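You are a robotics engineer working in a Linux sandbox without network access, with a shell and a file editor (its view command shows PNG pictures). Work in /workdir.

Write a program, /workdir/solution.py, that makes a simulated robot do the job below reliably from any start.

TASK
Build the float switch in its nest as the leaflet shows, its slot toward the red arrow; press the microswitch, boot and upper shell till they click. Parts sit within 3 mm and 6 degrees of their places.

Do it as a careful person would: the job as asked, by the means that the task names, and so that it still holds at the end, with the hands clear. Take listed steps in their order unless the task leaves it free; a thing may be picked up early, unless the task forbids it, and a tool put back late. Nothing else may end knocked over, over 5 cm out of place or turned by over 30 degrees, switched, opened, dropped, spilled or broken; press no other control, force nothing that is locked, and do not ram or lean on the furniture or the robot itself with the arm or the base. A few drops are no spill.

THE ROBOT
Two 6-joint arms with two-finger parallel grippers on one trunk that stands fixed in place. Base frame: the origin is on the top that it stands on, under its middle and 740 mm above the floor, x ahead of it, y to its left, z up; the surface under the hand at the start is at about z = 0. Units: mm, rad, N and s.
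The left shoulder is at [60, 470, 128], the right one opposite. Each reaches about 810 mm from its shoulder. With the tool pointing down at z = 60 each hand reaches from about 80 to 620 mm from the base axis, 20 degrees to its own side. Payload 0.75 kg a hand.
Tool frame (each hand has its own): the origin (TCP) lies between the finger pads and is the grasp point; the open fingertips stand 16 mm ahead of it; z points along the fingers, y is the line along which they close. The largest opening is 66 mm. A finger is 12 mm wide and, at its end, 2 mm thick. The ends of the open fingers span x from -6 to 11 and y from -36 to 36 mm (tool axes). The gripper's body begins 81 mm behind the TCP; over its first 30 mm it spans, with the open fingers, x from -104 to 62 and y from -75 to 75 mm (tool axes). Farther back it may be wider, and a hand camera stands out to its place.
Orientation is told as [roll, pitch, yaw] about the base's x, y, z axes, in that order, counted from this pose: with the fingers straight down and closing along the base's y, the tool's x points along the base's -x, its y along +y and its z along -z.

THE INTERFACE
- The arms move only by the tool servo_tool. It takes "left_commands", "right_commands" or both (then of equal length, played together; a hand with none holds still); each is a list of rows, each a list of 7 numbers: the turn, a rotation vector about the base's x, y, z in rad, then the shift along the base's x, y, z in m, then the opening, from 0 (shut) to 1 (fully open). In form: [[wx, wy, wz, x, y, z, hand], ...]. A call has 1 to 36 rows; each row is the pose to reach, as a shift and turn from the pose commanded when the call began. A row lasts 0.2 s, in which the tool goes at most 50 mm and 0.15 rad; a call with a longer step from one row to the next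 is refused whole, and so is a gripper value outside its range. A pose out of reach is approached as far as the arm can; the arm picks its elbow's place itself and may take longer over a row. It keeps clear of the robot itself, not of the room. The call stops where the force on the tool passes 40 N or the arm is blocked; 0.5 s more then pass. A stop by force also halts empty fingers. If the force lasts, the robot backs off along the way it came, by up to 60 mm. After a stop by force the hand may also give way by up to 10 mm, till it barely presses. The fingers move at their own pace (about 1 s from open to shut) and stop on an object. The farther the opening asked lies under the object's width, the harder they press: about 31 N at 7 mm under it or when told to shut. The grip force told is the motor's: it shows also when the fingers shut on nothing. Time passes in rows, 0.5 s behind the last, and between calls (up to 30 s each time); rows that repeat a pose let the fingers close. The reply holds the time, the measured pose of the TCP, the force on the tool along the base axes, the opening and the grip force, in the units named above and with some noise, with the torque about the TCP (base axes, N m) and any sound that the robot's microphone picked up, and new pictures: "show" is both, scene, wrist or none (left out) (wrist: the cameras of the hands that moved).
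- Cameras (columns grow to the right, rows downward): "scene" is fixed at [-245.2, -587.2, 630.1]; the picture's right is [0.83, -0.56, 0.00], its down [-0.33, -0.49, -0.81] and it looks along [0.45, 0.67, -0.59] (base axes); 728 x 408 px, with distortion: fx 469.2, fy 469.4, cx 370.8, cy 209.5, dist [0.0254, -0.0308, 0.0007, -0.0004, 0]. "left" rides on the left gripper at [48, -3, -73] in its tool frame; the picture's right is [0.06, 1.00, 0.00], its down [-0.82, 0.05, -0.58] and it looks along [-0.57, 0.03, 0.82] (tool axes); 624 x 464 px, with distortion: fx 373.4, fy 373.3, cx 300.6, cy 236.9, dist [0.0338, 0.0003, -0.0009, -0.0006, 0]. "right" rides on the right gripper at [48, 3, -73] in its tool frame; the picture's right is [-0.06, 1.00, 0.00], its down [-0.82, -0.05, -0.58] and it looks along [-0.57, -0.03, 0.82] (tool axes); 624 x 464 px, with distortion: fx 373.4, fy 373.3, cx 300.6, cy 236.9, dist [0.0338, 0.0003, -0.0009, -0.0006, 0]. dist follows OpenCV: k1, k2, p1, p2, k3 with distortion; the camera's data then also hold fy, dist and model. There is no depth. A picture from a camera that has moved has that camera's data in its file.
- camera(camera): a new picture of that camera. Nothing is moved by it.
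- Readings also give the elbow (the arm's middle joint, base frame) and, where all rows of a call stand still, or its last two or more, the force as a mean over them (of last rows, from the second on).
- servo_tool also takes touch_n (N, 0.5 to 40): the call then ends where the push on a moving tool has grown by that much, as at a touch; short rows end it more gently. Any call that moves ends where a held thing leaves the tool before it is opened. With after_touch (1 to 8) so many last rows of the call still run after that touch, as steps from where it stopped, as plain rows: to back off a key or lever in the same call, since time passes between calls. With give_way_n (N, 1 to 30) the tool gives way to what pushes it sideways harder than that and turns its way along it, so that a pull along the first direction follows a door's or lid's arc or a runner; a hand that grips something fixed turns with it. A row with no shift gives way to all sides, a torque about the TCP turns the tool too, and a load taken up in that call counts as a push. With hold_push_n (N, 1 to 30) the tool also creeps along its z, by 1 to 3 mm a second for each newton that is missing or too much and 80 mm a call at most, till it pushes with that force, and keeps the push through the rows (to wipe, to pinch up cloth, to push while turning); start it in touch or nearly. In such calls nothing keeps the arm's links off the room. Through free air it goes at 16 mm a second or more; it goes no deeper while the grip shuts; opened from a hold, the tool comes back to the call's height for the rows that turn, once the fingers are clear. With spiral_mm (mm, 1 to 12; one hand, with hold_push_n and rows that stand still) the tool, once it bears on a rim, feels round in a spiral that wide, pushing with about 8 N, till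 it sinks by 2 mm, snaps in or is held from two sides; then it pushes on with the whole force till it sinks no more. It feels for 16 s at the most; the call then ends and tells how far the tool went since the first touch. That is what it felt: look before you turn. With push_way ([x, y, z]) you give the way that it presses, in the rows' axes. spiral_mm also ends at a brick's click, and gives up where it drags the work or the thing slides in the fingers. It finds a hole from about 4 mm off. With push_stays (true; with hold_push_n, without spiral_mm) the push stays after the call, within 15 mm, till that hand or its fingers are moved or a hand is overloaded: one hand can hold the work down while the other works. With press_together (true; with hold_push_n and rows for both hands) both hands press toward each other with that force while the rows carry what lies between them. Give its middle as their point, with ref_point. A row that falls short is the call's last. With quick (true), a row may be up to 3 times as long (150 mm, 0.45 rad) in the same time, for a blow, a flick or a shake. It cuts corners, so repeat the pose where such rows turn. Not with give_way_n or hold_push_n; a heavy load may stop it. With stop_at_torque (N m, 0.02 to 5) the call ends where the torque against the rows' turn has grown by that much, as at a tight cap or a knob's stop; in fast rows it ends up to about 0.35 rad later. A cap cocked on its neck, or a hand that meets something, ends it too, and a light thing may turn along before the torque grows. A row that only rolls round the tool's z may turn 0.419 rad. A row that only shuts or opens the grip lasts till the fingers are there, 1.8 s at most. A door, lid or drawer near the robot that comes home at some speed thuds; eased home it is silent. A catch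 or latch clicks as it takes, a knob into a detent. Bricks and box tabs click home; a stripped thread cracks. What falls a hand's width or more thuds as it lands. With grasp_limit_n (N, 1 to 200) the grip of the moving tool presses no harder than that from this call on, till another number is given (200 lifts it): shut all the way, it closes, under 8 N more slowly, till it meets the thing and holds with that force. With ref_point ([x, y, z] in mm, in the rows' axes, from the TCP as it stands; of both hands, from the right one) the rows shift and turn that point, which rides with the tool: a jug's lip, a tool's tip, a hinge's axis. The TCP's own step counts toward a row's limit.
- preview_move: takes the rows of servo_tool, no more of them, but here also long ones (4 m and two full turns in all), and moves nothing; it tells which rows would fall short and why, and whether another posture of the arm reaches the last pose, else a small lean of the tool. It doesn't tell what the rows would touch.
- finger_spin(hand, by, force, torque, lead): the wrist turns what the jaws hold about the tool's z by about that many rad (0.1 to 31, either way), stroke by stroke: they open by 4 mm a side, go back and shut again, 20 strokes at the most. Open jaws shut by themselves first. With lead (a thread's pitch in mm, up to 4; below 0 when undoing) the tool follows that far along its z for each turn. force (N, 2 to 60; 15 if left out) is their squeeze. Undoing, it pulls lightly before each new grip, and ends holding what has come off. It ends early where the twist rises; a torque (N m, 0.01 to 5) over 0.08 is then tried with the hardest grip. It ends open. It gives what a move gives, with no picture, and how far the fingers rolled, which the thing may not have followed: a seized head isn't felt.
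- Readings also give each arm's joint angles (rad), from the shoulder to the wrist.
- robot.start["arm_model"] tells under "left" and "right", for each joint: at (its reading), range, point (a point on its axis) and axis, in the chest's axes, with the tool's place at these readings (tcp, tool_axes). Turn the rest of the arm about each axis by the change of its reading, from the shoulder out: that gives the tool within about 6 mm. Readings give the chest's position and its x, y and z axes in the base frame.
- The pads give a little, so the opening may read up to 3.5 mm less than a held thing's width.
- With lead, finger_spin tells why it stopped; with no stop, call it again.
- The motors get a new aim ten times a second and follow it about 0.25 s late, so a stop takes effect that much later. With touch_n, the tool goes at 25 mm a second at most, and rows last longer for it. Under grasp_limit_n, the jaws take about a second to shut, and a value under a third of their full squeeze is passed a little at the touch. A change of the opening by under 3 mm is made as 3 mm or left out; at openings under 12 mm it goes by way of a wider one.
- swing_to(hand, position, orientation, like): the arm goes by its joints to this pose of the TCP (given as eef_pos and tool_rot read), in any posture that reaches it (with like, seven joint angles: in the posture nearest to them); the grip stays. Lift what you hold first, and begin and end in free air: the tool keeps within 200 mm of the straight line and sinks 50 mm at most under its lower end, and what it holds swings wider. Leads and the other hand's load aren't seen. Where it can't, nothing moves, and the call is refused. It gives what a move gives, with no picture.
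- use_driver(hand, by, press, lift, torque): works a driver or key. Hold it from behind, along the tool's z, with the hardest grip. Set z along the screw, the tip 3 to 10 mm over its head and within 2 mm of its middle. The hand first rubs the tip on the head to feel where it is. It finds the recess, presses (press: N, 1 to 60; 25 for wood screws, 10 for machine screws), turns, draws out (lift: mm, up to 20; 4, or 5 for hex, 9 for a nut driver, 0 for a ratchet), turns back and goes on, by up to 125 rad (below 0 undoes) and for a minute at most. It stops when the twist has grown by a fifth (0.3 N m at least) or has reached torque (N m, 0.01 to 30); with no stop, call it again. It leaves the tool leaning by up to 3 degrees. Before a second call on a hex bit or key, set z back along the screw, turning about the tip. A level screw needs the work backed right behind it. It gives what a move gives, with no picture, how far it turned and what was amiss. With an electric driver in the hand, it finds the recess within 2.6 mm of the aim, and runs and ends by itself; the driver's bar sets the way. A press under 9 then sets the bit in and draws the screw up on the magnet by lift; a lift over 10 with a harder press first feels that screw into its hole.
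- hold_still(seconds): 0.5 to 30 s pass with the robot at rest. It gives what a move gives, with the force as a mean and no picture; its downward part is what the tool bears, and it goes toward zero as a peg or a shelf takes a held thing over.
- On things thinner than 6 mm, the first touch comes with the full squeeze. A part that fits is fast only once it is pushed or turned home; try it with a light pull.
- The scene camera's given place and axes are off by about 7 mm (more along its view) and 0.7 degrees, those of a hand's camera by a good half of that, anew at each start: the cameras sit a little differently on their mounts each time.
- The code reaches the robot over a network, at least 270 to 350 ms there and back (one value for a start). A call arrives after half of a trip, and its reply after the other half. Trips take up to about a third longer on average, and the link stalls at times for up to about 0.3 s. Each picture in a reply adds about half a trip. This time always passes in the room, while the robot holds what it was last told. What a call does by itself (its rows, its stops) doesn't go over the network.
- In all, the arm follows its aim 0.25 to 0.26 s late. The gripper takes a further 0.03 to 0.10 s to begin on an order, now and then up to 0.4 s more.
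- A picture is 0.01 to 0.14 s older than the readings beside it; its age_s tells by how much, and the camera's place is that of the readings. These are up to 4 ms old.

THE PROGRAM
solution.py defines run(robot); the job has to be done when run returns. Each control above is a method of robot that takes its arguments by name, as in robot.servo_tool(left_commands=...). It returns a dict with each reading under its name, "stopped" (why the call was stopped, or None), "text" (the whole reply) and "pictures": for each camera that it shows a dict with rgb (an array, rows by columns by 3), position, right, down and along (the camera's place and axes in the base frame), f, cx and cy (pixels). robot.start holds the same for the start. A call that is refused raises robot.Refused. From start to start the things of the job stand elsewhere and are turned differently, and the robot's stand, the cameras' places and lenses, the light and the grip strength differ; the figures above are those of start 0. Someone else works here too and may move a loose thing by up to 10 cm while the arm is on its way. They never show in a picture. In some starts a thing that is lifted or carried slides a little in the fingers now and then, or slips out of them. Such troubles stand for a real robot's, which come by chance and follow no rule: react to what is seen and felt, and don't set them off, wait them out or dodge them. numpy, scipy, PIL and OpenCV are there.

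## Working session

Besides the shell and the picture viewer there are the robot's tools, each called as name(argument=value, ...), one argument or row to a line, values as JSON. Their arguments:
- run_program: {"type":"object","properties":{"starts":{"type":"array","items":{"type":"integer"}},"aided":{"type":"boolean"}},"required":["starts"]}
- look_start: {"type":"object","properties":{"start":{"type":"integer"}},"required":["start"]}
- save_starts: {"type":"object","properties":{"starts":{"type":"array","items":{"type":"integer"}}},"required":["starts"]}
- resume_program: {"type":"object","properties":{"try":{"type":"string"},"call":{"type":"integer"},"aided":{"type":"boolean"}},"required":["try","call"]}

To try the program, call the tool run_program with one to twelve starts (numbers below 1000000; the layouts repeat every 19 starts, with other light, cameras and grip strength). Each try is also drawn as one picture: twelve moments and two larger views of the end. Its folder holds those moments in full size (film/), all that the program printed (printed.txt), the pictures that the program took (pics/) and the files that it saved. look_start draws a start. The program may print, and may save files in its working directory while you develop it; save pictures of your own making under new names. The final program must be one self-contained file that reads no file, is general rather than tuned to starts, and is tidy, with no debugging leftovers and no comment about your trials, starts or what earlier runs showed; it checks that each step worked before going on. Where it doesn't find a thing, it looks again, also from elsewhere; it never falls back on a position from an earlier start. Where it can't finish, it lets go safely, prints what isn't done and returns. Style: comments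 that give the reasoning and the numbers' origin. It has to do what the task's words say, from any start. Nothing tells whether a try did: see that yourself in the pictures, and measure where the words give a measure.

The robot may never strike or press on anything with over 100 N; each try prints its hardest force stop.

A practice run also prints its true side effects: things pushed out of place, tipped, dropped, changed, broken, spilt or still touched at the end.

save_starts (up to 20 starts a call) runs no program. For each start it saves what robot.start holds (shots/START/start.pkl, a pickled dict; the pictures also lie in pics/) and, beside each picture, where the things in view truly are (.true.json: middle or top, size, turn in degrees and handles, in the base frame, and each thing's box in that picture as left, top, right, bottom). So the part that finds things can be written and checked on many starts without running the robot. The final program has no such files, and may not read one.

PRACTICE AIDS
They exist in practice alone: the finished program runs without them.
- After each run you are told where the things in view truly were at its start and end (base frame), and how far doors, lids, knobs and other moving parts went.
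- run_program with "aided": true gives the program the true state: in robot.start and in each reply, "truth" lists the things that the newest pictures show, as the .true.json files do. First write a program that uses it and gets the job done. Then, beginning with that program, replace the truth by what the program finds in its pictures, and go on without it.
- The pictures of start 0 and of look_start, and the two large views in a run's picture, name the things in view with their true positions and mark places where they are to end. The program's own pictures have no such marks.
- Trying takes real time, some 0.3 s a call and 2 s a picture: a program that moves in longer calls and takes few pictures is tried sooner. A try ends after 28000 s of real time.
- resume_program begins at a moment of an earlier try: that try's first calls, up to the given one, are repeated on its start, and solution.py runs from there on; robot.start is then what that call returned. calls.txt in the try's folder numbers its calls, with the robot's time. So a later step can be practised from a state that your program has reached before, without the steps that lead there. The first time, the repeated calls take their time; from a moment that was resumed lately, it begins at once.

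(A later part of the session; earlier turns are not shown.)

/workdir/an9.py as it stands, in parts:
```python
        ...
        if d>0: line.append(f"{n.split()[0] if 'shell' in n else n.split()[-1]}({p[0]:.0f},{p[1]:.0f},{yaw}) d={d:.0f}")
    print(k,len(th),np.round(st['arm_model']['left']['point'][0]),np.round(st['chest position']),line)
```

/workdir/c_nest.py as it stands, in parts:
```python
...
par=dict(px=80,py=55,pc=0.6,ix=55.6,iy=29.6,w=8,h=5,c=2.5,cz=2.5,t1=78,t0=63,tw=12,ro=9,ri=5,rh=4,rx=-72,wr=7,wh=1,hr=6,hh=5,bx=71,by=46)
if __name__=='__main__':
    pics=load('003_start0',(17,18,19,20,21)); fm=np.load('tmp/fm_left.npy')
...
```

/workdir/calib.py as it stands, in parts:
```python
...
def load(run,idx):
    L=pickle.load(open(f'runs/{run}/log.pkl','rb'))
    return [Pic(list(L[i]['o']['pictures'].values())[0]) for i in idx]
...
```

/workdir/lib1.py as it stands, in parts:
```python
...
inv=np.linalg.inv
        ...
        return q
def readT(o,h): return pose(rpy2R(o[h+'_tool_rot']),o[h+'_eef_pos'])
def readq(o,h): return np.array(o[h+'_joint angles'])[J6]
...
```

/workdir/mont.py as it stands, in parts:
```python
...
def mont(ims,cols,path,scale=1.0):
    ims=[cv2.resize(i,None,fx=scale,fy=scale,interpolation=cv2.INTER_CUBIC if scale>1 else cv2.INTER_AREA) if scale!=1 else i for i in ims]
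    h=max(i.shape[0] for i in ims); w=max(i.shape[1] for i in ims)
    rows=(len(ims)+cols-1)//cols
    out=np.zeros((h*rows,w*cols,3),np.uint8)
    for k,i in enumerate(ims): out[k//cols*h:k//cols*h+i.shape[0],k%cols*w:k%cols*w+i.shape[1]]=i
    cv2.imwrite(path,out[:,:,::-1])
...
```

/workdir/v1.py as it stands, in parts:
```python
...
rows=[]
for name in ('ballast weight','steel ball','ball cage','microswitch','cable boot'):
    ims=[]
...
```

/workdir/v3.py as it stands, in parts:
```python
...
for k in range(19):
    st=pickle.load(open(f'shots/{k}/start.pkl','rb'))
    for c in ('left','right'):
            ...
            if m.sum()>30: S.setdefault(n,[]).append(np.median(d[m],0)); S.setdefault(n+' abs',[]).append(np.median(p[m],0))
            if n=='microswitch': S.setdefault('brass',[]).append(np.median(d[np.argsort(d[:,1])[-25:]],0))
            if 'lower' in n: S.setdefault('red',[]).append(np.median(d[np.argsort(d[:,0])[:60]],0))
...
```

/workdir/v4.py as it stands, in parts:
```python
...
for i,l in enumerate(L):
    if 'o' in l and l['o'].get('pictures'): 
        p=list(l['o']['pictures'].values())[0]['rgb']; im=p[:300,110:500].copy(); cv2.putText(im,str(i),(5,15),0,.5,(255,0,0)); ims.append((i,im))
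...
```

View /workdir/tmp/a.png

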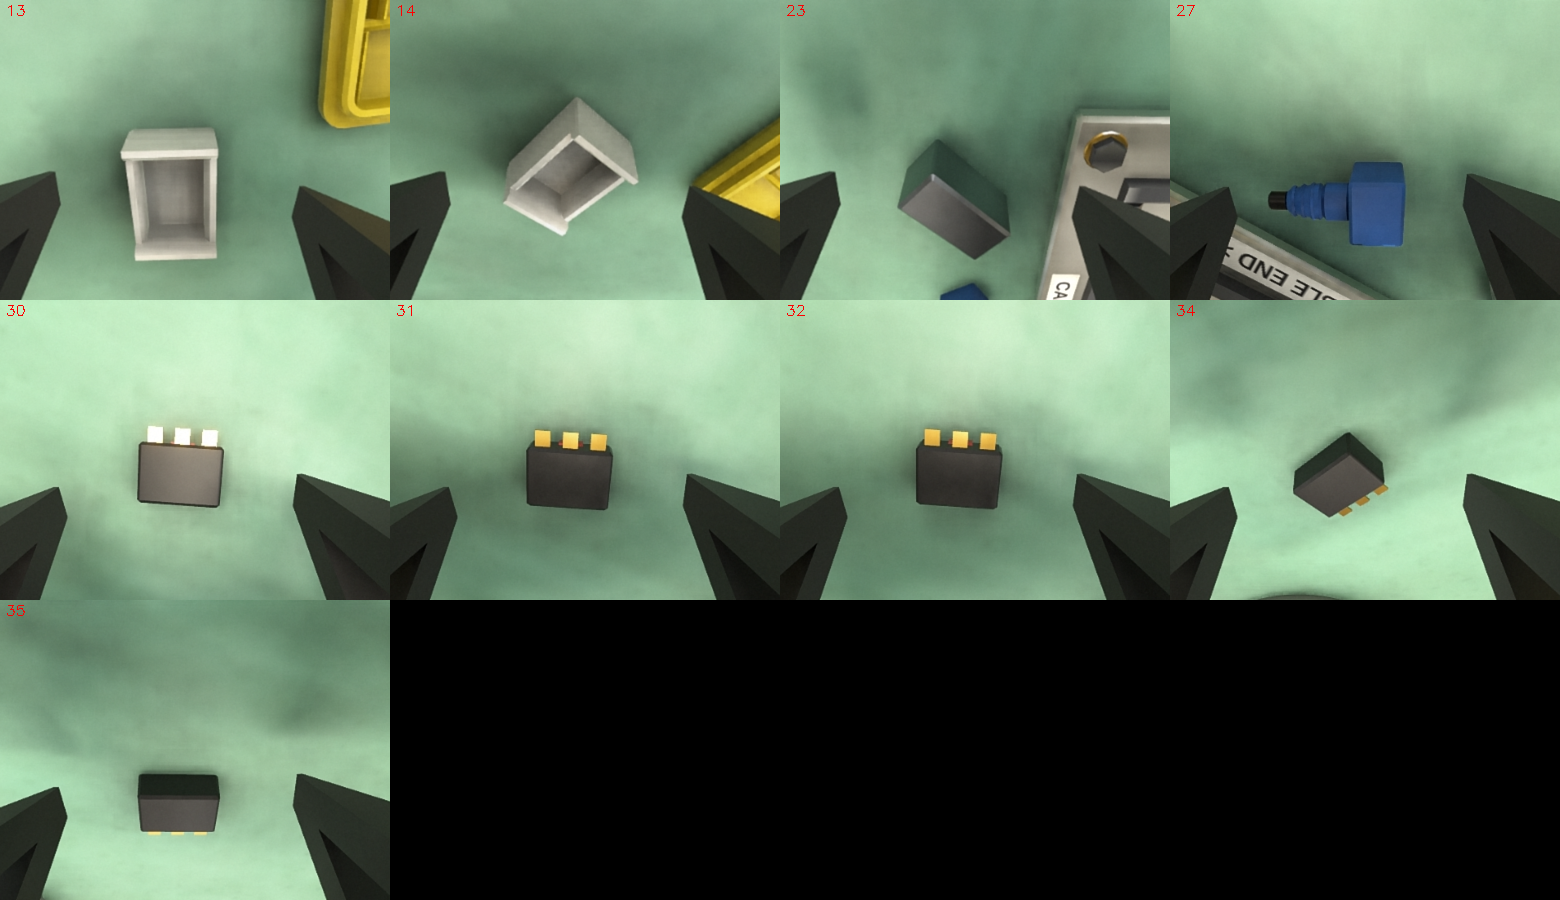

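```bash
cd /workdir && mkdir -p src && cat > src/a_geo.py <<'E'
import cv2
import numpy as np
from numpy.linalg import inv, norm
from scipy.linalg import cho_factor, cho_solve

UP = np.array([0.0, 0.0, 1.0])


class Trouble(Exception):
    """A step went wrong in a way that looking and trying again may mend."""


class GiveUp(Exception):
    """The job can't be finished."""


# ---------------------------------------------------------------- poses (4x4, mm)

def turn(w):
    return cv2.Rodrigues(np.array(w, float))[0]


def turn_of(R):
    return cv2.Rodrigues(np.array(R[:3, :3]))[0].ravel()


def pose(p=(0, 0, 0), R=np.eye(3)):
    T = np.eye(4)
    T[:3, :3], T[:3, 3] = R, p
    return T


def flat(x, y, z, yaw=0.0):
    return pose((x, y, z), turn(UP * yaw))


def apply(T, points):
    return np.asarray(points, float) @ T[:3, :3].T + T[:3, 3]


def nudged(T, step):
    """T turned about its own origin by step[:3] and shifted by step[3:], both in the outer axes."""
    return pose(T[:3, 3] + step[3:], turn(step[:3]) @ T[:3, :3])


def step_to(goal, T):
    """The step for which nudged(T, step) is goal."""
    return np.concatenate([turn_of(goal[:3, :3] @ T[:3, :3].T), goal[:3, 3] - T[:3, 3]])


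def raised(T, height):
    return pose(UP * height) @ T


def cross(a, b):
    return a[..., [1, 2, 0]] * b[..., [2, 0, 1]] - a[..., [2, 0, 1]] * b[..., [1, 2, 0]]


def squared_up(columns):
    u, _, vt = np.linalg.svd(np.transpose(columns))
    return u @ vt


def ramp(x, zero, one):
    return np.clip((x - zero) / (one - zero), 0, 1)


# ---------------------------------------------------------------- shapes

def rect(hx, hy, z, radius=0.0, corners=1, x=0.0, y=0.0):
    """A level rectangle by its half sizes, each corner rounded in so many points."""
    return np.array([[x + sx * (hx - radius) + radius * np.cos(a), y + sy * (hy - radius) + radius * np.sin(a), z]
                     for k, (sx, sy) in enumerate(((1, 1), (-1, 1), (-1, -1), (1, -1)))
                     for a in np.linspace(0, np.pi / 2, corners) + k * np.pi / 2])


def circle(radius, z, corners=16, x=0.0, y=0.0):
    a = np.arange(corners) * 2 * np.pi / corners
    return np.c_[x + radius * np.cos(a), y + radius * np.sin(a), np.full(corners, z)]


def loft(colour, rings, capped=True):
    """The skin over a row of rings, as (colour, corners, faces). One ring gives a printed mark."""
    n, count = len(rings[0]), len(rings)
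    faces = [[k * n + i, k * n + (i + 1) % n, (k + 1) * n + (i + 1) % n, (k + 1) * n + i]
             for k in range(count - 1) for i in range(n)]
    if capped:
        faces += [list(range((count - 1) * n, count * n))] + [list(range(n))[::-1]] * (count > 1)
    return colour, np.vstack(rings), faces


def block(colour, hx, hy, height, bevel=1.0):
    end, side = (hx - bevel, hy - bevel), (hx, hy)
    return loft(colour, [rect(*end, 0, 0.01, 2), rect(*side, bevel, bevel, 2),
                         rect(*side, height - bevel, bevel, 2), rect(*end, height, 0.01, 2)])


def beam(colour, axis, start, end, profile):
    """A prism along x (axis 0) or y (axis 1) with a profile of (sideways, z) points."""
    ends = (start, end) if axis == 0 else (end, start)
    return loft(colour, [np.insert(np.array(profile, float), axis, at, axis=1) for at in ends])


def sphere(colour, radius, z):
    return loft(colour, [circle(radius * np.sin(a), z - radius * np.cos(a), 14) for a in np.linspace(0.2, np.pi - 0.2, 8)])


def arrow(tip, base, half_width, z):
    return loft('red', [np.array([[tip, 0, z], [base, half_width, z], [base, -half_width, z]])])


class Mesh:
    """Coloured faces, and points strung along the edges between them."""

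    def __init__(self, solids, spacing=1.5):
        self.faces, self.colours, self.normals, edges, base = [], [], [], {}, 0
        for colour, corners, faces in solids:
            for face in faces:
                rim = corners[face] - corners[face[0]]
                normal = cross(rim, np.roll(rim, -1, 0)).sum(0)
                face = [base + i for i in face]
                self.faces.append(face)
                self.colours.append(colour)
                self.normals.append(normal / norm(normal))
                for a, b in zip(face, face[1:] + face[:1]):
                    edges.setdefault((min(a, b), max(a, b)), []).append(self.normals[-1])
            base += len(corners)
        self.corners, self.normals = np.vstack([solid[1] for solid in solids]), np.array(self.normals)
        self.middles = np.array([self.corners[face].mean(0) for face in self.faces])
        self.triangles = np.array([[f[0], f[i], f[i + 1]] for f in self.faces for i in range(1, len(f) - 1)])
        rows = []
        for (a, b), sides in edges.items():
            span = self.corners[b] - self.corners[a]
            count = int(norm(span) / spacing + 0.6)
            # The facets of a rounded surface (under 33 degrees apart) show only in the outline.
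            sharp = len(sides) == 1 or sides[0] @ sides[1] < np.cos(np.radians(33))
            rows += [[*(self.corners[a] + span * (i + 0.5) / count), *(span / norm(span)), *sides[0], *sides[-1], sharp]
                     for i in range(count)]
        self.points, self.ways, self.left, self.right, sharp = np.split(np.array(rows), [3, 6, 9, 12], axis=1)
        self.sharp = sharp[:, 0] > 0

    def front(self, T):
        """The triangles that face a camera in whose frame the mesh has the pose T."""
        triangles = apply(T, self.corners)[self.triangles]
        return triangles[np.linalg.det(triangles) < -1e-3]

    def edges_seen(self, T, screens=()):
        """Points and directions (own frame) of the edges that show, and whether each lies on an outline."""
        to_eye = inv(T)[:3, 3] - self.points
        left, right = (to_eye * self.left).sum(1) > 0, (to_eye * self.right).sum(1) > 0
        pick = np.flatnonzero((left != right) | (self.sharp & left))
        pick = pick[~hidden(apply(T, self.points[pick]), np.concatenate([self.front(T), *screens]))]
        return self.points[pick], self.ways[pick], (left != right)[pick]


def hidden(points, triangles):
    """Which points lie more than 0.4 mm behind a triangle, seen from the origin."""
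    to_shares = inv(triangles.transpose(0, 2, 1)).astype(np.float32)
    nearer = (points * (1 - 0.4 / norm(points, axis=1))[:, None]).astype(np.float32).T
    a, b, c = (to_shares[:, k] @ nearer for k in range(3))
    return ((np.minimum(np.minimum(a, b), c) > 1e-5) & (a + b + c > 1)).any(0)


# ---------------------------------------------------------------- the parts
# Sizes are in mm, from fitting these shapes to close-up pictures. Each part's origin is the
# middle of its underside; x points to the cable end. The nest's origin is the top of its plate.

def nest_shape():
    def frame(out, z):
        return rect(55.5 + out, 29.5 + out, z)
    solids = [loft('pale', [rect(83.4, 56.4, -8), rect(83.4, 56.4, 0)]),
              loft('black', [frame(8, 0), frame(8, 5.5), frame(2, 5.5), frame(0, 3.6), frame(0, 0)], False),
              arrow(82, 65, 13.7, 0.05),
              loft('yellow', [circle(r, z, 20, -74.45) for r, z in ((9.6, 0), (9.6, 4.6), (5.4, 4.6), (5.4, 0))], False)]
    return solids + [loft(None, [circle(5.65, z, 6, x, y) for z in (0, 4.7)]) for x in (-74, 74) for y in (-46.95, 46.95)]


def lower_shape():
    def rib(axis, start, end, at):
        return beam('yellow', axis, start, end, [(at - 1.32, 4.1), (at + 1.32, 4.1), (at + 1.32, 8.9), (at, 10.85), (at - 1.32, 8.9)])
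    wall = ((2, 0), (0, 3.4), (0, 9), (3.4, 9), (3.4, 13.8), (4.64, 15), (6.67, 15), (6.67, 4.1))
    solids = [loft('yellow', [rect(55 - i, 29 - i, z, 7.1 - i if i < 5 else 3.85, 5) for i, z in wall]), arrow(4, -16, 9, 4.15)]
    solids += [rib(1, -22.3, 22.3, x) for x in (-27.72, 14.75, 30.22)]
    return solids + [rib(0, start, end, side * y) for side in (1, -1)
                     for start, end, y in ((-48.3, -27.72, 19.75), (-27.72, 30.22, 15.73), (30.22, 48.3, 11.74))]


def cage_shape():
    tub = loft('pale', [rect(18.7, 13.2, 0, 0.01, 2), rect(19.5, 14, 0.8, 0.8, 2), rect(19.5, 14, 17, 0.8, 2),
                        rect(16, 11.9, 17, 0.01, 2), rect(16, 11.9, 3.5, 0.01, 2)])
    end = [(16, 17), (19.5, 17), (19.5, 22), (17.5, 22), (16, 20.5)]
    return [tub] + [beam('pale', 1, -14, 14, [(side * x, z) for x, z in end][::side]) for side in (1, -1)]


def switch_shape():
    terminals = [loft('brass', [rect(0.4, 2.5, z, x=-2.25, y=y) for z in (20, 25)]) for y in (-9.2, 0, 9.2)]
    return [block('dull', 6, 14, 20), loft('red', [rect(1.5, 3, z, x=3) for z in (20, 22)])] + terminals


def boot_shape():
    def spindle(colour, profile):
        return loft(colour, [circle(r, x)[:, [2, 0, 1]] + [0, 0, 13] for r, x in profile])
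    return [block('blue', 8, 10, 22), spindle('blue', [(6, 8), (6, 18), (4.3, 28.6)]), spindle('dull', [(3, 28.6), (3, 34.8)])]


def upper_shape():
    fillet = [(6.9 - 6.9 * np.cos(a), 24.1 + 6.9 * np.sin(a)) for a in np.linspace(0, np.pi / 2, 5)]
    return [loft('yellow', [rect(55 - i, 29 - i, z, max(7.3 - i, 1), 5) for i, z in [(0, 0)] + fillet]),
            loft('blue', [rect(31, 15, 31.05, 6, 5, x=-6)]), arrow(44, 31, 9, 31.05)]


def finger_shape(opening, back=-23.0):
    """Both fingers in the tool's frame: wedges that widen evenly from the tip to z = back."""
    tip, widening = np.array([-1.6, 8.4, -0.1, 1.45]), np.array([-14.6, 7.5, 4.1, 19.25]) / 39.8

    def section(z, side):
        x0, x1, y0, y1 = tip + widening * (TIP[2] - z)
        return np.array([[x, side * (y + opening / 2), z] for x, y in ((x1, y1), (x0, y1), (x0, y0), (x1, y0))])[::side]
    return [loft(None, [section(back, side), section(TIP[2], side)]) for side in (1, -1)]


TIP = np.array([3.4, 0.0, 16.8])  # the middle of the fingertips in the tool's frame
HALF_TURN = pose(R=turn(UP * np.pi))


class Part:
    def __init__(self, name, solids, size, colour, grip=0.0, place=np.eye(4), alike=False, clicks=False):
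        self.name, self.mesh, self.colour = name, Mesh(solids, 1.0 if size[0] < 50 else 2.0), colour
        self.size = np.array(size, float)  # of the body, without cable or terminals
        self.grip = grip                   # height of the fingertips on it when it is set in
        self.place = place                 # in the nest's frame
        self.alike = alike                 # the same after half a turn
        self.clicks = clicks
        self.middle = UP * size[2] / 2
        self.reach = norm(self.mesh.corners[:, :2], axis=1).max()


FLOOR = 4.1  # of the lower shell
NEST = Part('nest', nest_shape(), (167, 113, 0), 'red')
LOWER = Part('lower shell', lower_shape(), (110, 58, 15), 'yellow', 5.8)
WEIGHT = Part('weight', [block('steel', 9, 18, 24)], (18, 36, 24), 'steel', 13.5, flat(-38.5, 0, FLOOR), alike=True)
CAGE = Part('cage', cage_shape(), (39, 28, 22), 'pale', 9.5, flat(-6.5, 0, FLOOR), alike=True)
BALL = Part('ball', [sphere('grey', 6.6, 13)], (19, 19, 19), 'grey', 6.0, flat(-6.5, 0, FLOOR + 3.5), alike=True)
SWITCH = Part('microswitch', switch_shape(), (12, 28, 20), 'dull', 9.5, flat(22.5, 0, FLOOR, np.pi), clicks=True)
BOOT = Part('boot', boot_shape(), (16, 20, 22), 'blue', 10.5, flat(40, 0, FLOOR), clicks=True)
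UPPER = Part('upper shell', upper_shape(), (110, 58, 31), 'blue', 11.0, flat(0, 0, 9), clicks=True)
ORDER = [LOWER, WEIGHT, CAGE, BALL, SWITCH, BOOT, UPPER]  # the leaflet's
E
cat > src/b_pic.py <<'E'


# ---------------------------------------------------------------- pictures

class Picture:
    """One hand-camera picture: its lens, its colours, and where the fingers cover it."""

    def __init__(self, data):
        self.focal, self.centre = np.array([data['f'], data.get('fy', data['f'])]), np.array([data['cx'], data['cy']])
        self.lens = np.array(data.get('dist', np.zeros(5)), float)
        self.rgb = np.asarray(data['rgb'])
        self.size = np.array(self.rgb.shape[1::-1])
        self.covered = np.zeros(self.rgb.shape[:2], np.uint8)

    def project(self, points):
        k1, k2, p1, p2, k3 = self.lens
        x, y = (points[..., k] / np.maximum(points[..., 2], 1) for k in (0, 1))
        r2 = np.minimum(x * x + y * y, 2)
        scale = 1 + r2 * (k1 + r2 * (k2 + r2 * k3))
        return np.stack([x * scale + 2 * p1 * x * y + p2 * (r2 + 2 * x * x),
                         y * scale + 2 * p2 * x * y + p1 * (r2 + 2 * y * y)], -1) * self.focal + self.centre

    def paint(self, mask, mesh, T, margin):
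        """Add a mesh's silhouette, widened by margin pixels, to a mask."""
        shape = np.zeros_like(mask)
        for triangle in self.project(mesh.front(T)):
            cv2.fillConvexPoly(shape, np.round(triangle).astype(np.int32), 1)
        mask |= cv2.dilate(shape, np.ones((2 * margin + 1,) * 2))

    def usable(self, pixels, mask=None):
        inside = ((pixels > 2) & (pixels < self.size - 3)).all(-1)
        u, v = np.moveaxis(np.clip(np.round(pixels), 0, self.size - 1).astype(int), -1, 0)
        return inside & ((self.covered if mask is None else mask)[v, u] == 0)

    def lab(self):
        return cv2.cvtColor(cv2.GaussianBlur(self.rgb.astype(np.float32) / 255, (0, 0), 0.7), cv2.COLOR_RGB2Lab)

    def tones(self):
        """Greenness, warmth and brightness as log ratios, to which light and colour cast only add."""
        red, green, blue = cv2.split(np.log(cv2.GaussianBlur(self.rgb.astype(np.float32), (0, 0), 0.9) + 8))
        return np.dstack([green - (red + blue) / 2, red - blue, (red + green + blue) / 3])

    def table_tone(self):
        tones = self.tones()[::3, ::3].reshape(-1, 3)
        green = tones[(tones[:, 0] > 0.1) & (abs(tones[:, 1]) < 0.35) & (tones[:, 2] > 4.2)]
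        return np.median(green, 0) if len(green) > 0.1 * len(tones) else None

    def colours(self, table_tone):
        """How far (0 to 1) each pixel has each colour. Against the table, grey things are 0.2 less
        green, the boot is 0.8 colder, brass 0.9 warmer, and the hand's shadow up to 0.6 darker."""
        green, warm, bright = cv2.split(self.tones() - table_tone)
        greenish, black = ramp(green, -0.13, -0.07), ramp(bright, -0.5, -0.8) * ramp(abs(warm), 0.6, 0.4)
        grey, hot = (1 - greenish) * ramp(abs(warm - 0.1), 0.45, 0.3), ramp(warm, 0.35, 0.55)
        red = hot * ramp(green, -0.25, -0.4)
        return dict(table=greenish * ramp(abs(warm), 0.35, 0.2) * ramp(bright, -0.9, -0.7), grey=grey, steel=grey,
                    black=black, pale=grey * (1 - black), dull=np.maximum(grey, black), blue=ramp(warm, -0.25, -0.45),
                    red=red, yellow=hot - red, brass=np.maximum(hot - red, grey * ramp(bright, 0, 0.2)))


def sample(image, pixels):
    pixels = pixels.astype(np.float32)
    return cv2.remap(image, pixels[..., 0], pixels[..., 1], cv2.INTER_LINEAR, borderMode=cv2.BORDER_REPLICATE)


class EdgeFit:
    """Fits a mesh's pose in the camera's frame to the edges in a picture."""

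    def __init__(self, picture, lab, mesh, T, screens=(), mask=None):
        self.picture, self.lab, self.T = picture, lab, T
        points, ways, outline = mesh.edges_seen(T, screens)
        keep = picture.usable(picture.project(apply(T, points)), mask) & (apply(T, points)[:, 2] > 15)
        self.points, self.ways, self.outline = points[keep], ways[keep], outline[keep]
        self.share = keep.sum() / max(len(mesh.edges_seen(T)[0]), 1)
        self.score = 0.0

    def profiles(self, reach):
        """The contrast across each edge point, in half-pixel steps out to reach pixels."""
        points = apply(self.T, self.points)
        pixels = self.picture.project(points)
        along = self.picture.project(points + 0.2 * self.ways @ self.T[:3, :3].T) - pixels
        along /= norm(along, axis=1, keepdims=True) + 1e-9
        across = along[:, ::-1] * [-1, 1]
        steps = np.arange(-2 * reach - 1, 2 * reach + 2) / 2
        line = pixels[:, None] + steps[:, None] * across[:, None]
        tones = sum(sample(self.lab, line + k * along[:, None]) for k in (-1.3, 0, 1.3)) / 3
        return points, across, norm(tones[:, 2:] - tones[:, :-2], axis=2)

    def slide(self, reach):
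        """Try every shift in the picture up to reach pixels and take the one that puts most edges on
        contrast. That keeps the fine fit from settling on a neighbouring, parallel edge."""
        span = int(1.5 * reach) + 2
        points, across, contrast = self.profiles(span)
        shifts = np.mgrid[-reach:reach + 1, -reach:reach + 1].reshape(2, -1).T
        shifts = shifts[norm(shifts, axis=1) <= reach]
        # The root counts a faint edge nearly as much as a glaring one.
        gain = np.take_along_axis(np.sqrt(np.minimum(contrast, 12)), np.round(2 * (across @ shifts.T + span)).astype(int), 1)
        best = shifts[np.argmax(gain.mean(0) * (1 - 0.08 * (norm(shifts, axis=1) / reach) ** 2))]
        self.T = nudged(self.T, np.r_[0, 0, 0, best / self.picture.focal * points[:, 2].mean(), 0])

    def refine(self, prior, doubt, widths=(3, 2, 1.5, 1, 1)):
        """Robust Gauss-Newton steps toward the nearest edges, held to the prior pose by the
        covariance doubt. Leaves what the edges alone tell in .weight and .pull."""
        stiffness = inv(doubt)
        for width in widths:
            reach = int(2.5 * width) + 2
            points, across, contrast = self.profiles(reach)
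            before, here, after = contrast[:, :-2], contrast[:, 1:-1], contrast[:, 2:]
            steps = np.arange(1 - 2 * reach, 2 * reach) / 2
            appeal = ((here >= after) & (here > before) & (here > 1.2)) * np.sqrt(here) * np.exp(-steps ** 2 / (2 * width ** 2))
            best = np.arange(len(points)), appeal.argmax(1)
            offset = steps[best[1]] + 0.25 * (before - after)[best] / np.minimum((before - 2 * here + after)[best], -1e-6)
            trust = (appeal[best] > 0) * np.minimum(here[best] / 5, 1)
            offset *= trust > 0
            slope = across * self.picture.focal / points[:, 2:]
            slope = np.c_[slope, -(slope * points[:, :2]).sum(1) / points[:, 2]]
            J, rest = np.c_[cross(points - self.T[:3, 3], slope), slope], offset
            for _ in range(4):
                # Points on one edge err together, so each counts as if it were 1.5 pixels unsure.
                weights = trust / (1 + (rest / (0.6 * width)) ** 2) / max(1.5, width) ** 2
                self.weight, pull = (J.T * weights) @ J, J.T @ (weights * offset)
                step = np.linalg.solve(self.weight + stiffness, pull + stiffness @ step_to(prior, self.T))
                rest = offset - J @ step
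            self.T, self.pull = nudged(self.T, step), pull - self.weight @ step
        self.score = float((trust * np.exp(-rest ** 2 / 2)).mean())
        return self


def resting_poses(part, upright_only=False):
    """The ways a part can lie on a level top at z = 0, with its middle over the origin."""
    turns = [(0, 0), (0, 1), (0, -1), (1, 0), (-1, 0), (2, 0)]
    turns = turns[:1] if upright_only or part in (NEST, LOWER, UPPER, BALL) else turns
    poses = []
    for about_x, about_y in turns:
        R = turn(np.array([about_x, about_y, 0]) * np.pi / 2)
        middle = R @ part.middle
        low = 0 if part is BALL else (part.mesh.corners @ R[2]).min()
        poses.append(pose((-middle[0], -middle[1], -low), R))
    return poses


def stencil(part, T, eye, level, grain, radius):
    """What a part at T looks like from eye, cast onto a level plane: weights for each colour and
    for a ring round it, in a square of 2 * radius + 1 cells. Small marks get the root of their share."""
    mesh = part.mesh
    corners, middles = apply(T, mesh.corners), apply(T, mesh.middles)
    cast = eye[:2] + (corners[:, :2] - eye[:2]) * (eye[2] - level) / (eye[2] - corners[:, 2:])
    cells = np.round((cast / grain + radius) * 8).astype(np.int32)
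    normals = mesh.normals @ T[:3, :3].T
    labels, names = np.zeros((2 * radius + 1,) * 2, np.uint8), [None]
    for k in np.argsort(middles[:, 2]):
        if normals[k] @ (eye - middles[k]) > 0:
            # Upright steel faces mirror the table, so only the top tells anything.
            colour = None if mesh.colours[k] == 'steel' and normals[k, 2] < 0.9 else mesh.colours[k]
            names += [colour] * (colour not in names)
            cv2.fillConvexPoly(labels, cells[mesh.faces[k]], 1 + names.index(colour), cv2.LINE_8, 3)
    layers = {name: labels == 1 + k for k, name in enumerate(names) if name}
    away = cv2.distanceTransform((labels == 0).astype(np.uint8), cv2.DIST_L2, 3)
    layers['ring'] = (away > 1.2) & (away < 4)
    layers = {name: layer for name, layer in layers.items() if layer.sum() > 3}
    total = sum(np.sqrt(layer.sum()) for layer in layers.values())
    return {name: (layer / np.sqrt(layer.sum()) / total).astype(np.float32) for name, layer in layers.items()}


def search(picture, colours, camera, part, rests, mask, where, floor=0.0):
    """Poses (best first, with a score from -1 to 1) at which a part's colours match the picture.
    The picture is laid flat onto the table in tiles, each compared with the part at every turn."""
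    level, grain = floor + max(part.size[2], 16) / 2, max(part.reach / 26, 0.6)
    tile = max(50, 2.5 * part.reach)
    eye, to_camera = camera[:3, 3], inv(camera)

    def seen_at(x, y):
        points = apply(to_camera, np.stack([x, y, np.full_like(x, level)], -1))
        pixels = picture.project(points)
        return pixels, picture.usable(pixels, mask) & (points[..., 2] > 20)
    x, y = np.mgrid[-60:520:3.0, -460:460:3.0]
    pixels, usable = seen_at(x, y)
    hits = usable & where(x, y) & (sample(colours[part.colour], pixels) > 0.6)
    tiles, counts = np.unique(np.round(np.c_[x[hits], y[hits]] / tile), axis=0, return_counts=True)
    radius, found = int((part.reach * 1.1 + part.size[2] * 0.5) / grain) + 5, []
    half = radius + int((tile / 2 + part.reach * (0.9 if part is NEST else 0.4)) / grain)
    for middle in tiles[counts > 2] * tile:
        y, x = np.mgrid[-half:half + 1, -half:half + 1] * grain + middle[::-1, None, None]
        pixels, usable = seen_at(x, y)
        names = {*part.mesh.colours, 'table'} - {None}
        votes = {name: (2 * sample(colours[name], pixels) - 1) * usable for name in names}
        votes['ring'] = votes['table'] if floor == 0 else -votes[part.colour]
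        yaws = [0] if part is BALL else np.arange(0, np.pi if part is WEIGHT else 2 * np.pi, np.pi / 18)
        for rest in rests:
            for yaw in yaws:
                T = flat(0, 0, floor, yaw) @ rest
                layers = stencil(part, T, eye - [*middle, 0], level, grain, radius)
                fit = sum(cv2.matchTemplate(votes[name], layer, cv2.TM_CCORR) for name, layer in layers.items())
                _, score, _, (column, row) = cv2.minMaxLoc(fit)
                at = x[row + radius, column + radius], y[row + radius, column + radius]
                found += [(score, flat(*at, 0) @ T)] * bool(where(*at))
    return sorted(found, key=lambda entry: -entry[0])
E
cat > t1.py <<'E'
import sys,json,pickle,time
exec(open('src/a_geo.py').read()+open('src/b_pic.py').read())
from mont import mont
np.set_printoptions(linewidth=200,suppress=True,precision=1)
R0=np.diag([-1.,1,-1])
from scipy.spatial.transform import Rotation as Rot
def draw(pic,items,scale=3,box=None,pad=12):
    pts=[pic.project(apply(T,m.edges_seen(T)[0])) for m,T in items]; a=np.vstack(pts)
    if box is None: box=np.r_[np.maximum(a.min(0)-pad,0),np.minimum(a.max(0)+pad,pic.size)].astype(int)
    im=cv2.resize(pic.rgb[box[1]:box[3],box[0]:box[2]],None,fx=scale,fy=scale,interpolation=cv2.INTER_CUBIC)
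    for k,p in enumerate(pts):
        for u in (p-box[:2]+.5)*scale-.5: cv2.circle(im,tuple(int(v) for v in np.round(u*16)),int(6+3*scale),[(255,0,255),(0,90,255),(255,0,0)][k%3],-1,cv2.LINE_AA,4)
    return im
names={'lower float shell':LOWER,'ballast weight':WEIGHT,'ball cage':CAGE,'steel ball':BALL,'microswitch':SWITCH,'cable boot':BOOT,'upper float shell':UPPER}
if __name__=='__main__':
  ims=[]
  for k in range(int(sys.argv[1]),int(sys.argv[2])):
    st=pickle.load(open(f'shots/{k}/start.pkl','rb'))
    for h in ('left','right'):
        d=st['pictures'][h]; pic=Picture(d); cam=pose(d['position'],squared_up([d['right'],d['down'],d['along']]))
        tool=pose(st[h+'_eef_pos'],Rot.from_euler('xyz',st[h+'_tool_rot']).as_matrix()@R0)
        pic.paint(pic.covered,Mesh(finger_shape(66,-50),9),inv(cam)@tool,18)
        col=pic.colours(pic.table_tone()); lab=pic.lab(); mask=pic.covered.copy(); items=[]; line=[]
        tr={names[t['name']]:t['box'] for t in json.load(open(f'shots/{k}/pics/000_{h}.true.json'))['things'] if 'box' in t and t['name'] in names}
        for part in (NEST,UPPER,LOWER,BOOT,SWITCH,CAGE,WEIGHT,BALL):
            t0=time.time(); rests=resting_poses(part)[1:2] if part is SWITCH else resting_poses(part,True)
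            f=search(pic,col,cam,part,rests,mask,lambda x,y:(x>-50)&(x<440))
            sc,es,ok=-1,0,False
            if f:
                sc,W=f[0]; T=inv(cam)@W; e=EdgeFit(pic,lab,part.mesh,T)
                if len(e.points)>10:
                    e.slide(4); e.refine(e.T,np.diag([.05]*3+[5,5,12])**2,(4,3,2,2,1.5,1,1)); es=e.score
                u=pic.project(apply(T,part.middle)); b=tr.get(part); ok=b is not None and b[0]<u[0]<b[2] and b[1]<u[1]<b[3]
                if sc>.35 and es>0: items.append((part.mesh,e.T))
                if sc>.35 and es>.3: pic.paint(mask,part.mesh,e.T,3)
            if sc>.25 or part in tr: line.append(f"{part.name[:5]}{'+' if ok else '?' if part is NEST else '-' if part in tr else 'X'}{sc:.2f}/{es:.2f}({time.time()-t0:.1f}s)")
        print(k,h[0],' '.join(line))
        im=draw(pic,items,1,np.array([0,0,624,330])) if items else pic.rgb[:330].copy()
        cs,_=cv2.findContours(pic.covered,cv2.RETR_LIST,cv2.CHAIN_APPROX_NONE); cv2.drawContours(im,cs,-1,(255,255,0)); ims.append(im)
  mont(ims[:12],3,'tmp/a.png')
E
python3 t1.py 0 19
```

```text
0 l lower+0.50/0.73(0.1s) microX0.69/0.46(0.5s) cage-0.48/0.50(0.6s) weighX0.66/0.49(0.2s) ball+0.60/0.91(0.0s)
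0 r weighX0.58/0.23(0.2s) ball+0.87/0.88(0.0s)
1 l micro-0.65/0.36(0.6s) cage-0.61/0.39(0.8s) weigh+0.98/0.79(0.5s) ballX0.41/0.42(0.0s)
1 r boot+0.77/0.74(0.1s) micro+0.68/0.71(0.5s) cage+0.79/0.72(0.8s) weigh-0.48/0.32(0.3s) ballX0.54/0.53(0.0s)
2 l boot+0.60/0.68(0.1s) microX0.61/0.51(0.7s) cage-0.61/0.34(1.0s) weigh+0.98/0.82(0.6s) ball+0.89/0.91(0.0s)
2 r boot--1.00/0.00(0.0s) microX0.61/0.39(0.2s) cage+0.36/0.63(0.1s)
3 l microX0.55/0.29(0.6s) cage-0.66/0.30(0.9s) weigh+0.97/0.71(0.5s) ball+0.92/0.86(0.0s)
3 r microX0.70/0.53(0.3s) cage-0.58/0.41(0.6s) weighX0.56/0.50(0.2s) ball+0.58/0.85(0.0s)
4 l microX0.63/0.29(0.6s) cageX0.61/0.32(0.9s) weighX0.55/0.41(0.5s) ballX0.40/0.37(0.0s)
4 r boot-0.25/0.70(0.1s) microX0.62/0.27(0.8s) cageX0.61/0.25(0.8s) weighX0.62/0.29(0.7s) ballX0.47/0.40(0.0s)
5 l lower+0.44/0.70(0.1s) microX0.54/0.35(0.7s) cageX0.55/0.27(0.5s) weigh+0.96/0.75(0.5s) ball+0.84/0.74(0.0s)
5 r upper-0.17/0.98(0.1s) micro-0.09/0.65(0.1s) ball+0.27/0.78(0.0s)
6 l lower+0.79/0.67(0.3s) boot+0.78/0.68(0.2s) microX0.67/0.43(0.6s) cage-0.61/0.26(0.6s) weigh+0.88/0.72(0.5s) ballX0.51/0.48(0.0s)
6 r upper-0.19/0.98(0.2s) boot+0.41/0.39(0.2s) microX0.77/0.58(0.3s) cage+0.41/0.67(0.2s)
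7 l lower-0.31/0.69(0.1s) microX0.62/0.52(0.4s) cage-0.64/0.38(0.6s) weighX0.64/0.54(0.2s) ballX0.49/0.43(0.0s)
7 r boot+0.73/0.74(0.1s) micro-0.66/0.55(0.5s) cage-0.60/0.44(0.4s) weighX0.68/0.25(0.4s) ballX0.51/0.57(0.0s)
8 l micro+0.72/0.80(1.1s) cageX0.59/0.23(1.1s) weigh+0.95/0.82(0.9s) ballX0.46/0.36(0.1s)
8 r boot+0.71/0.72(0.1s) micro+0.68/0.80(0.9s) cageX0.57/0.25(0.8s) weighX0.63/0.29(0.7s) ballX0.47/0.46(0.1s)
9 l weigh--1.00/0.00(0.0s)
9 r microX0.54/0.35(0.6s) cageX0.52/0.34(0.7s) weigh+0.99/0.76(0.4s) ballX0.48/0.63(0.0s)
10 l microX0.62/0.49(0.7s) cage-0.56/0.30(0.8s) weigh-0.67/0.44(0.5s) ball-0.49/0.32(0.0s)
10 r upper+0.57/0.99(0.2s) boot+0.78/0.69(0.1s) micro+0.73/0.78(1.1s) cage+0.71/0.58(1.1s) weigh-0.55/0.60(0.8s) ballX0.40/0.34(0.0s)
11 l lower+0.55/0.53(0.2s) microX0.43/0.45(0.2s)
11 r lower+0.70/0.62(0.3s) microX0.63/0.40(0.4s) cageX0.65/0.41(0.5s) weighX0.58/0.23(0.4s) ballX0.39/0.16(0.0s)
12 l lower-0.15/0.65(0.1s) microX0.49/0.34(0.5s) cage-0.55/0.33(0.5s) weigh+0.97/0.73(0.4s) ball+0.86/0.84(0.0s)
12 r microX0.63/0.48(0.4s) cage-0.69/0.34(0.8s) weighX0.72/0.41(0.4s) ballX0.41/0.22(0.0s)
13 l microX0.63/0.28(1.0s) cageX0.63/0.50(1.2s) weigh-0.63/0.35(0.8s) ballX0.57/0.31(0.1s)
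13 r nest?0.28/0.86(0.1s) lower-0.08/0.14(0.1s) boot-0.40/0.92(0.1s) microX0.59/0.21(1.2s) cageX0.59/0.42(1.7s) weigh-0.60/0.24(1.0s) ballX0.42/0.81(0.1s)
14 l 
14 r boot+0.71/0.77(0.1s) microX0.65/0.55(0.2s) cage+0.31/0.57(0.2s) weighX0.39/0.44(0.1s)
15 l micro+0.41/0.65(0.1s)
15 r upper+0.55/0.99(0.1s) micro+0.75/0.73(0.4s) cageX0.69/0.39(0.7s) weigh-0.61/0.41(0.2s) ballX0.48/0.56(0.0s)
16 l lower-0.10/0.23(0.3s) microX0.57/0.18(1.5s) cageX0.67/0.35(1.9s) weigh-0.53/0.28(1.3s) ball-0.45/0.35(0.1s)
16 r boot-0.15/0.00(0.1s) micro-0.63/0.27(1.0s) cageX0.67/0.46(1.1s) weighX0.55/0.37(0.8s) ballX0.48/0.37(0.1s)
17 l micro+0.79/0.80(0.5s) weighX0.59/0.30(0.2s)
17 r boot+0.52/0.72(0.2s) micro-0.63/0.30(0.7s) cage+0.55/0.74(0.4s) weighX0.58/0.22(0.4s) ballX0.39/0.36(0.0s)
18 l micro-0.49/0.43(0.4s) cageX0.57/0.29(0.5s) weigh-0.56/0.41(0.3s) ballX0.41/0.23(0.0s)
18 r micro-0.56/0.35(0.5s) cageX0.58/0.37(0.8s) weighX0.56/0.59(0.3s) ballX0.39/0.19(0.0s)
```

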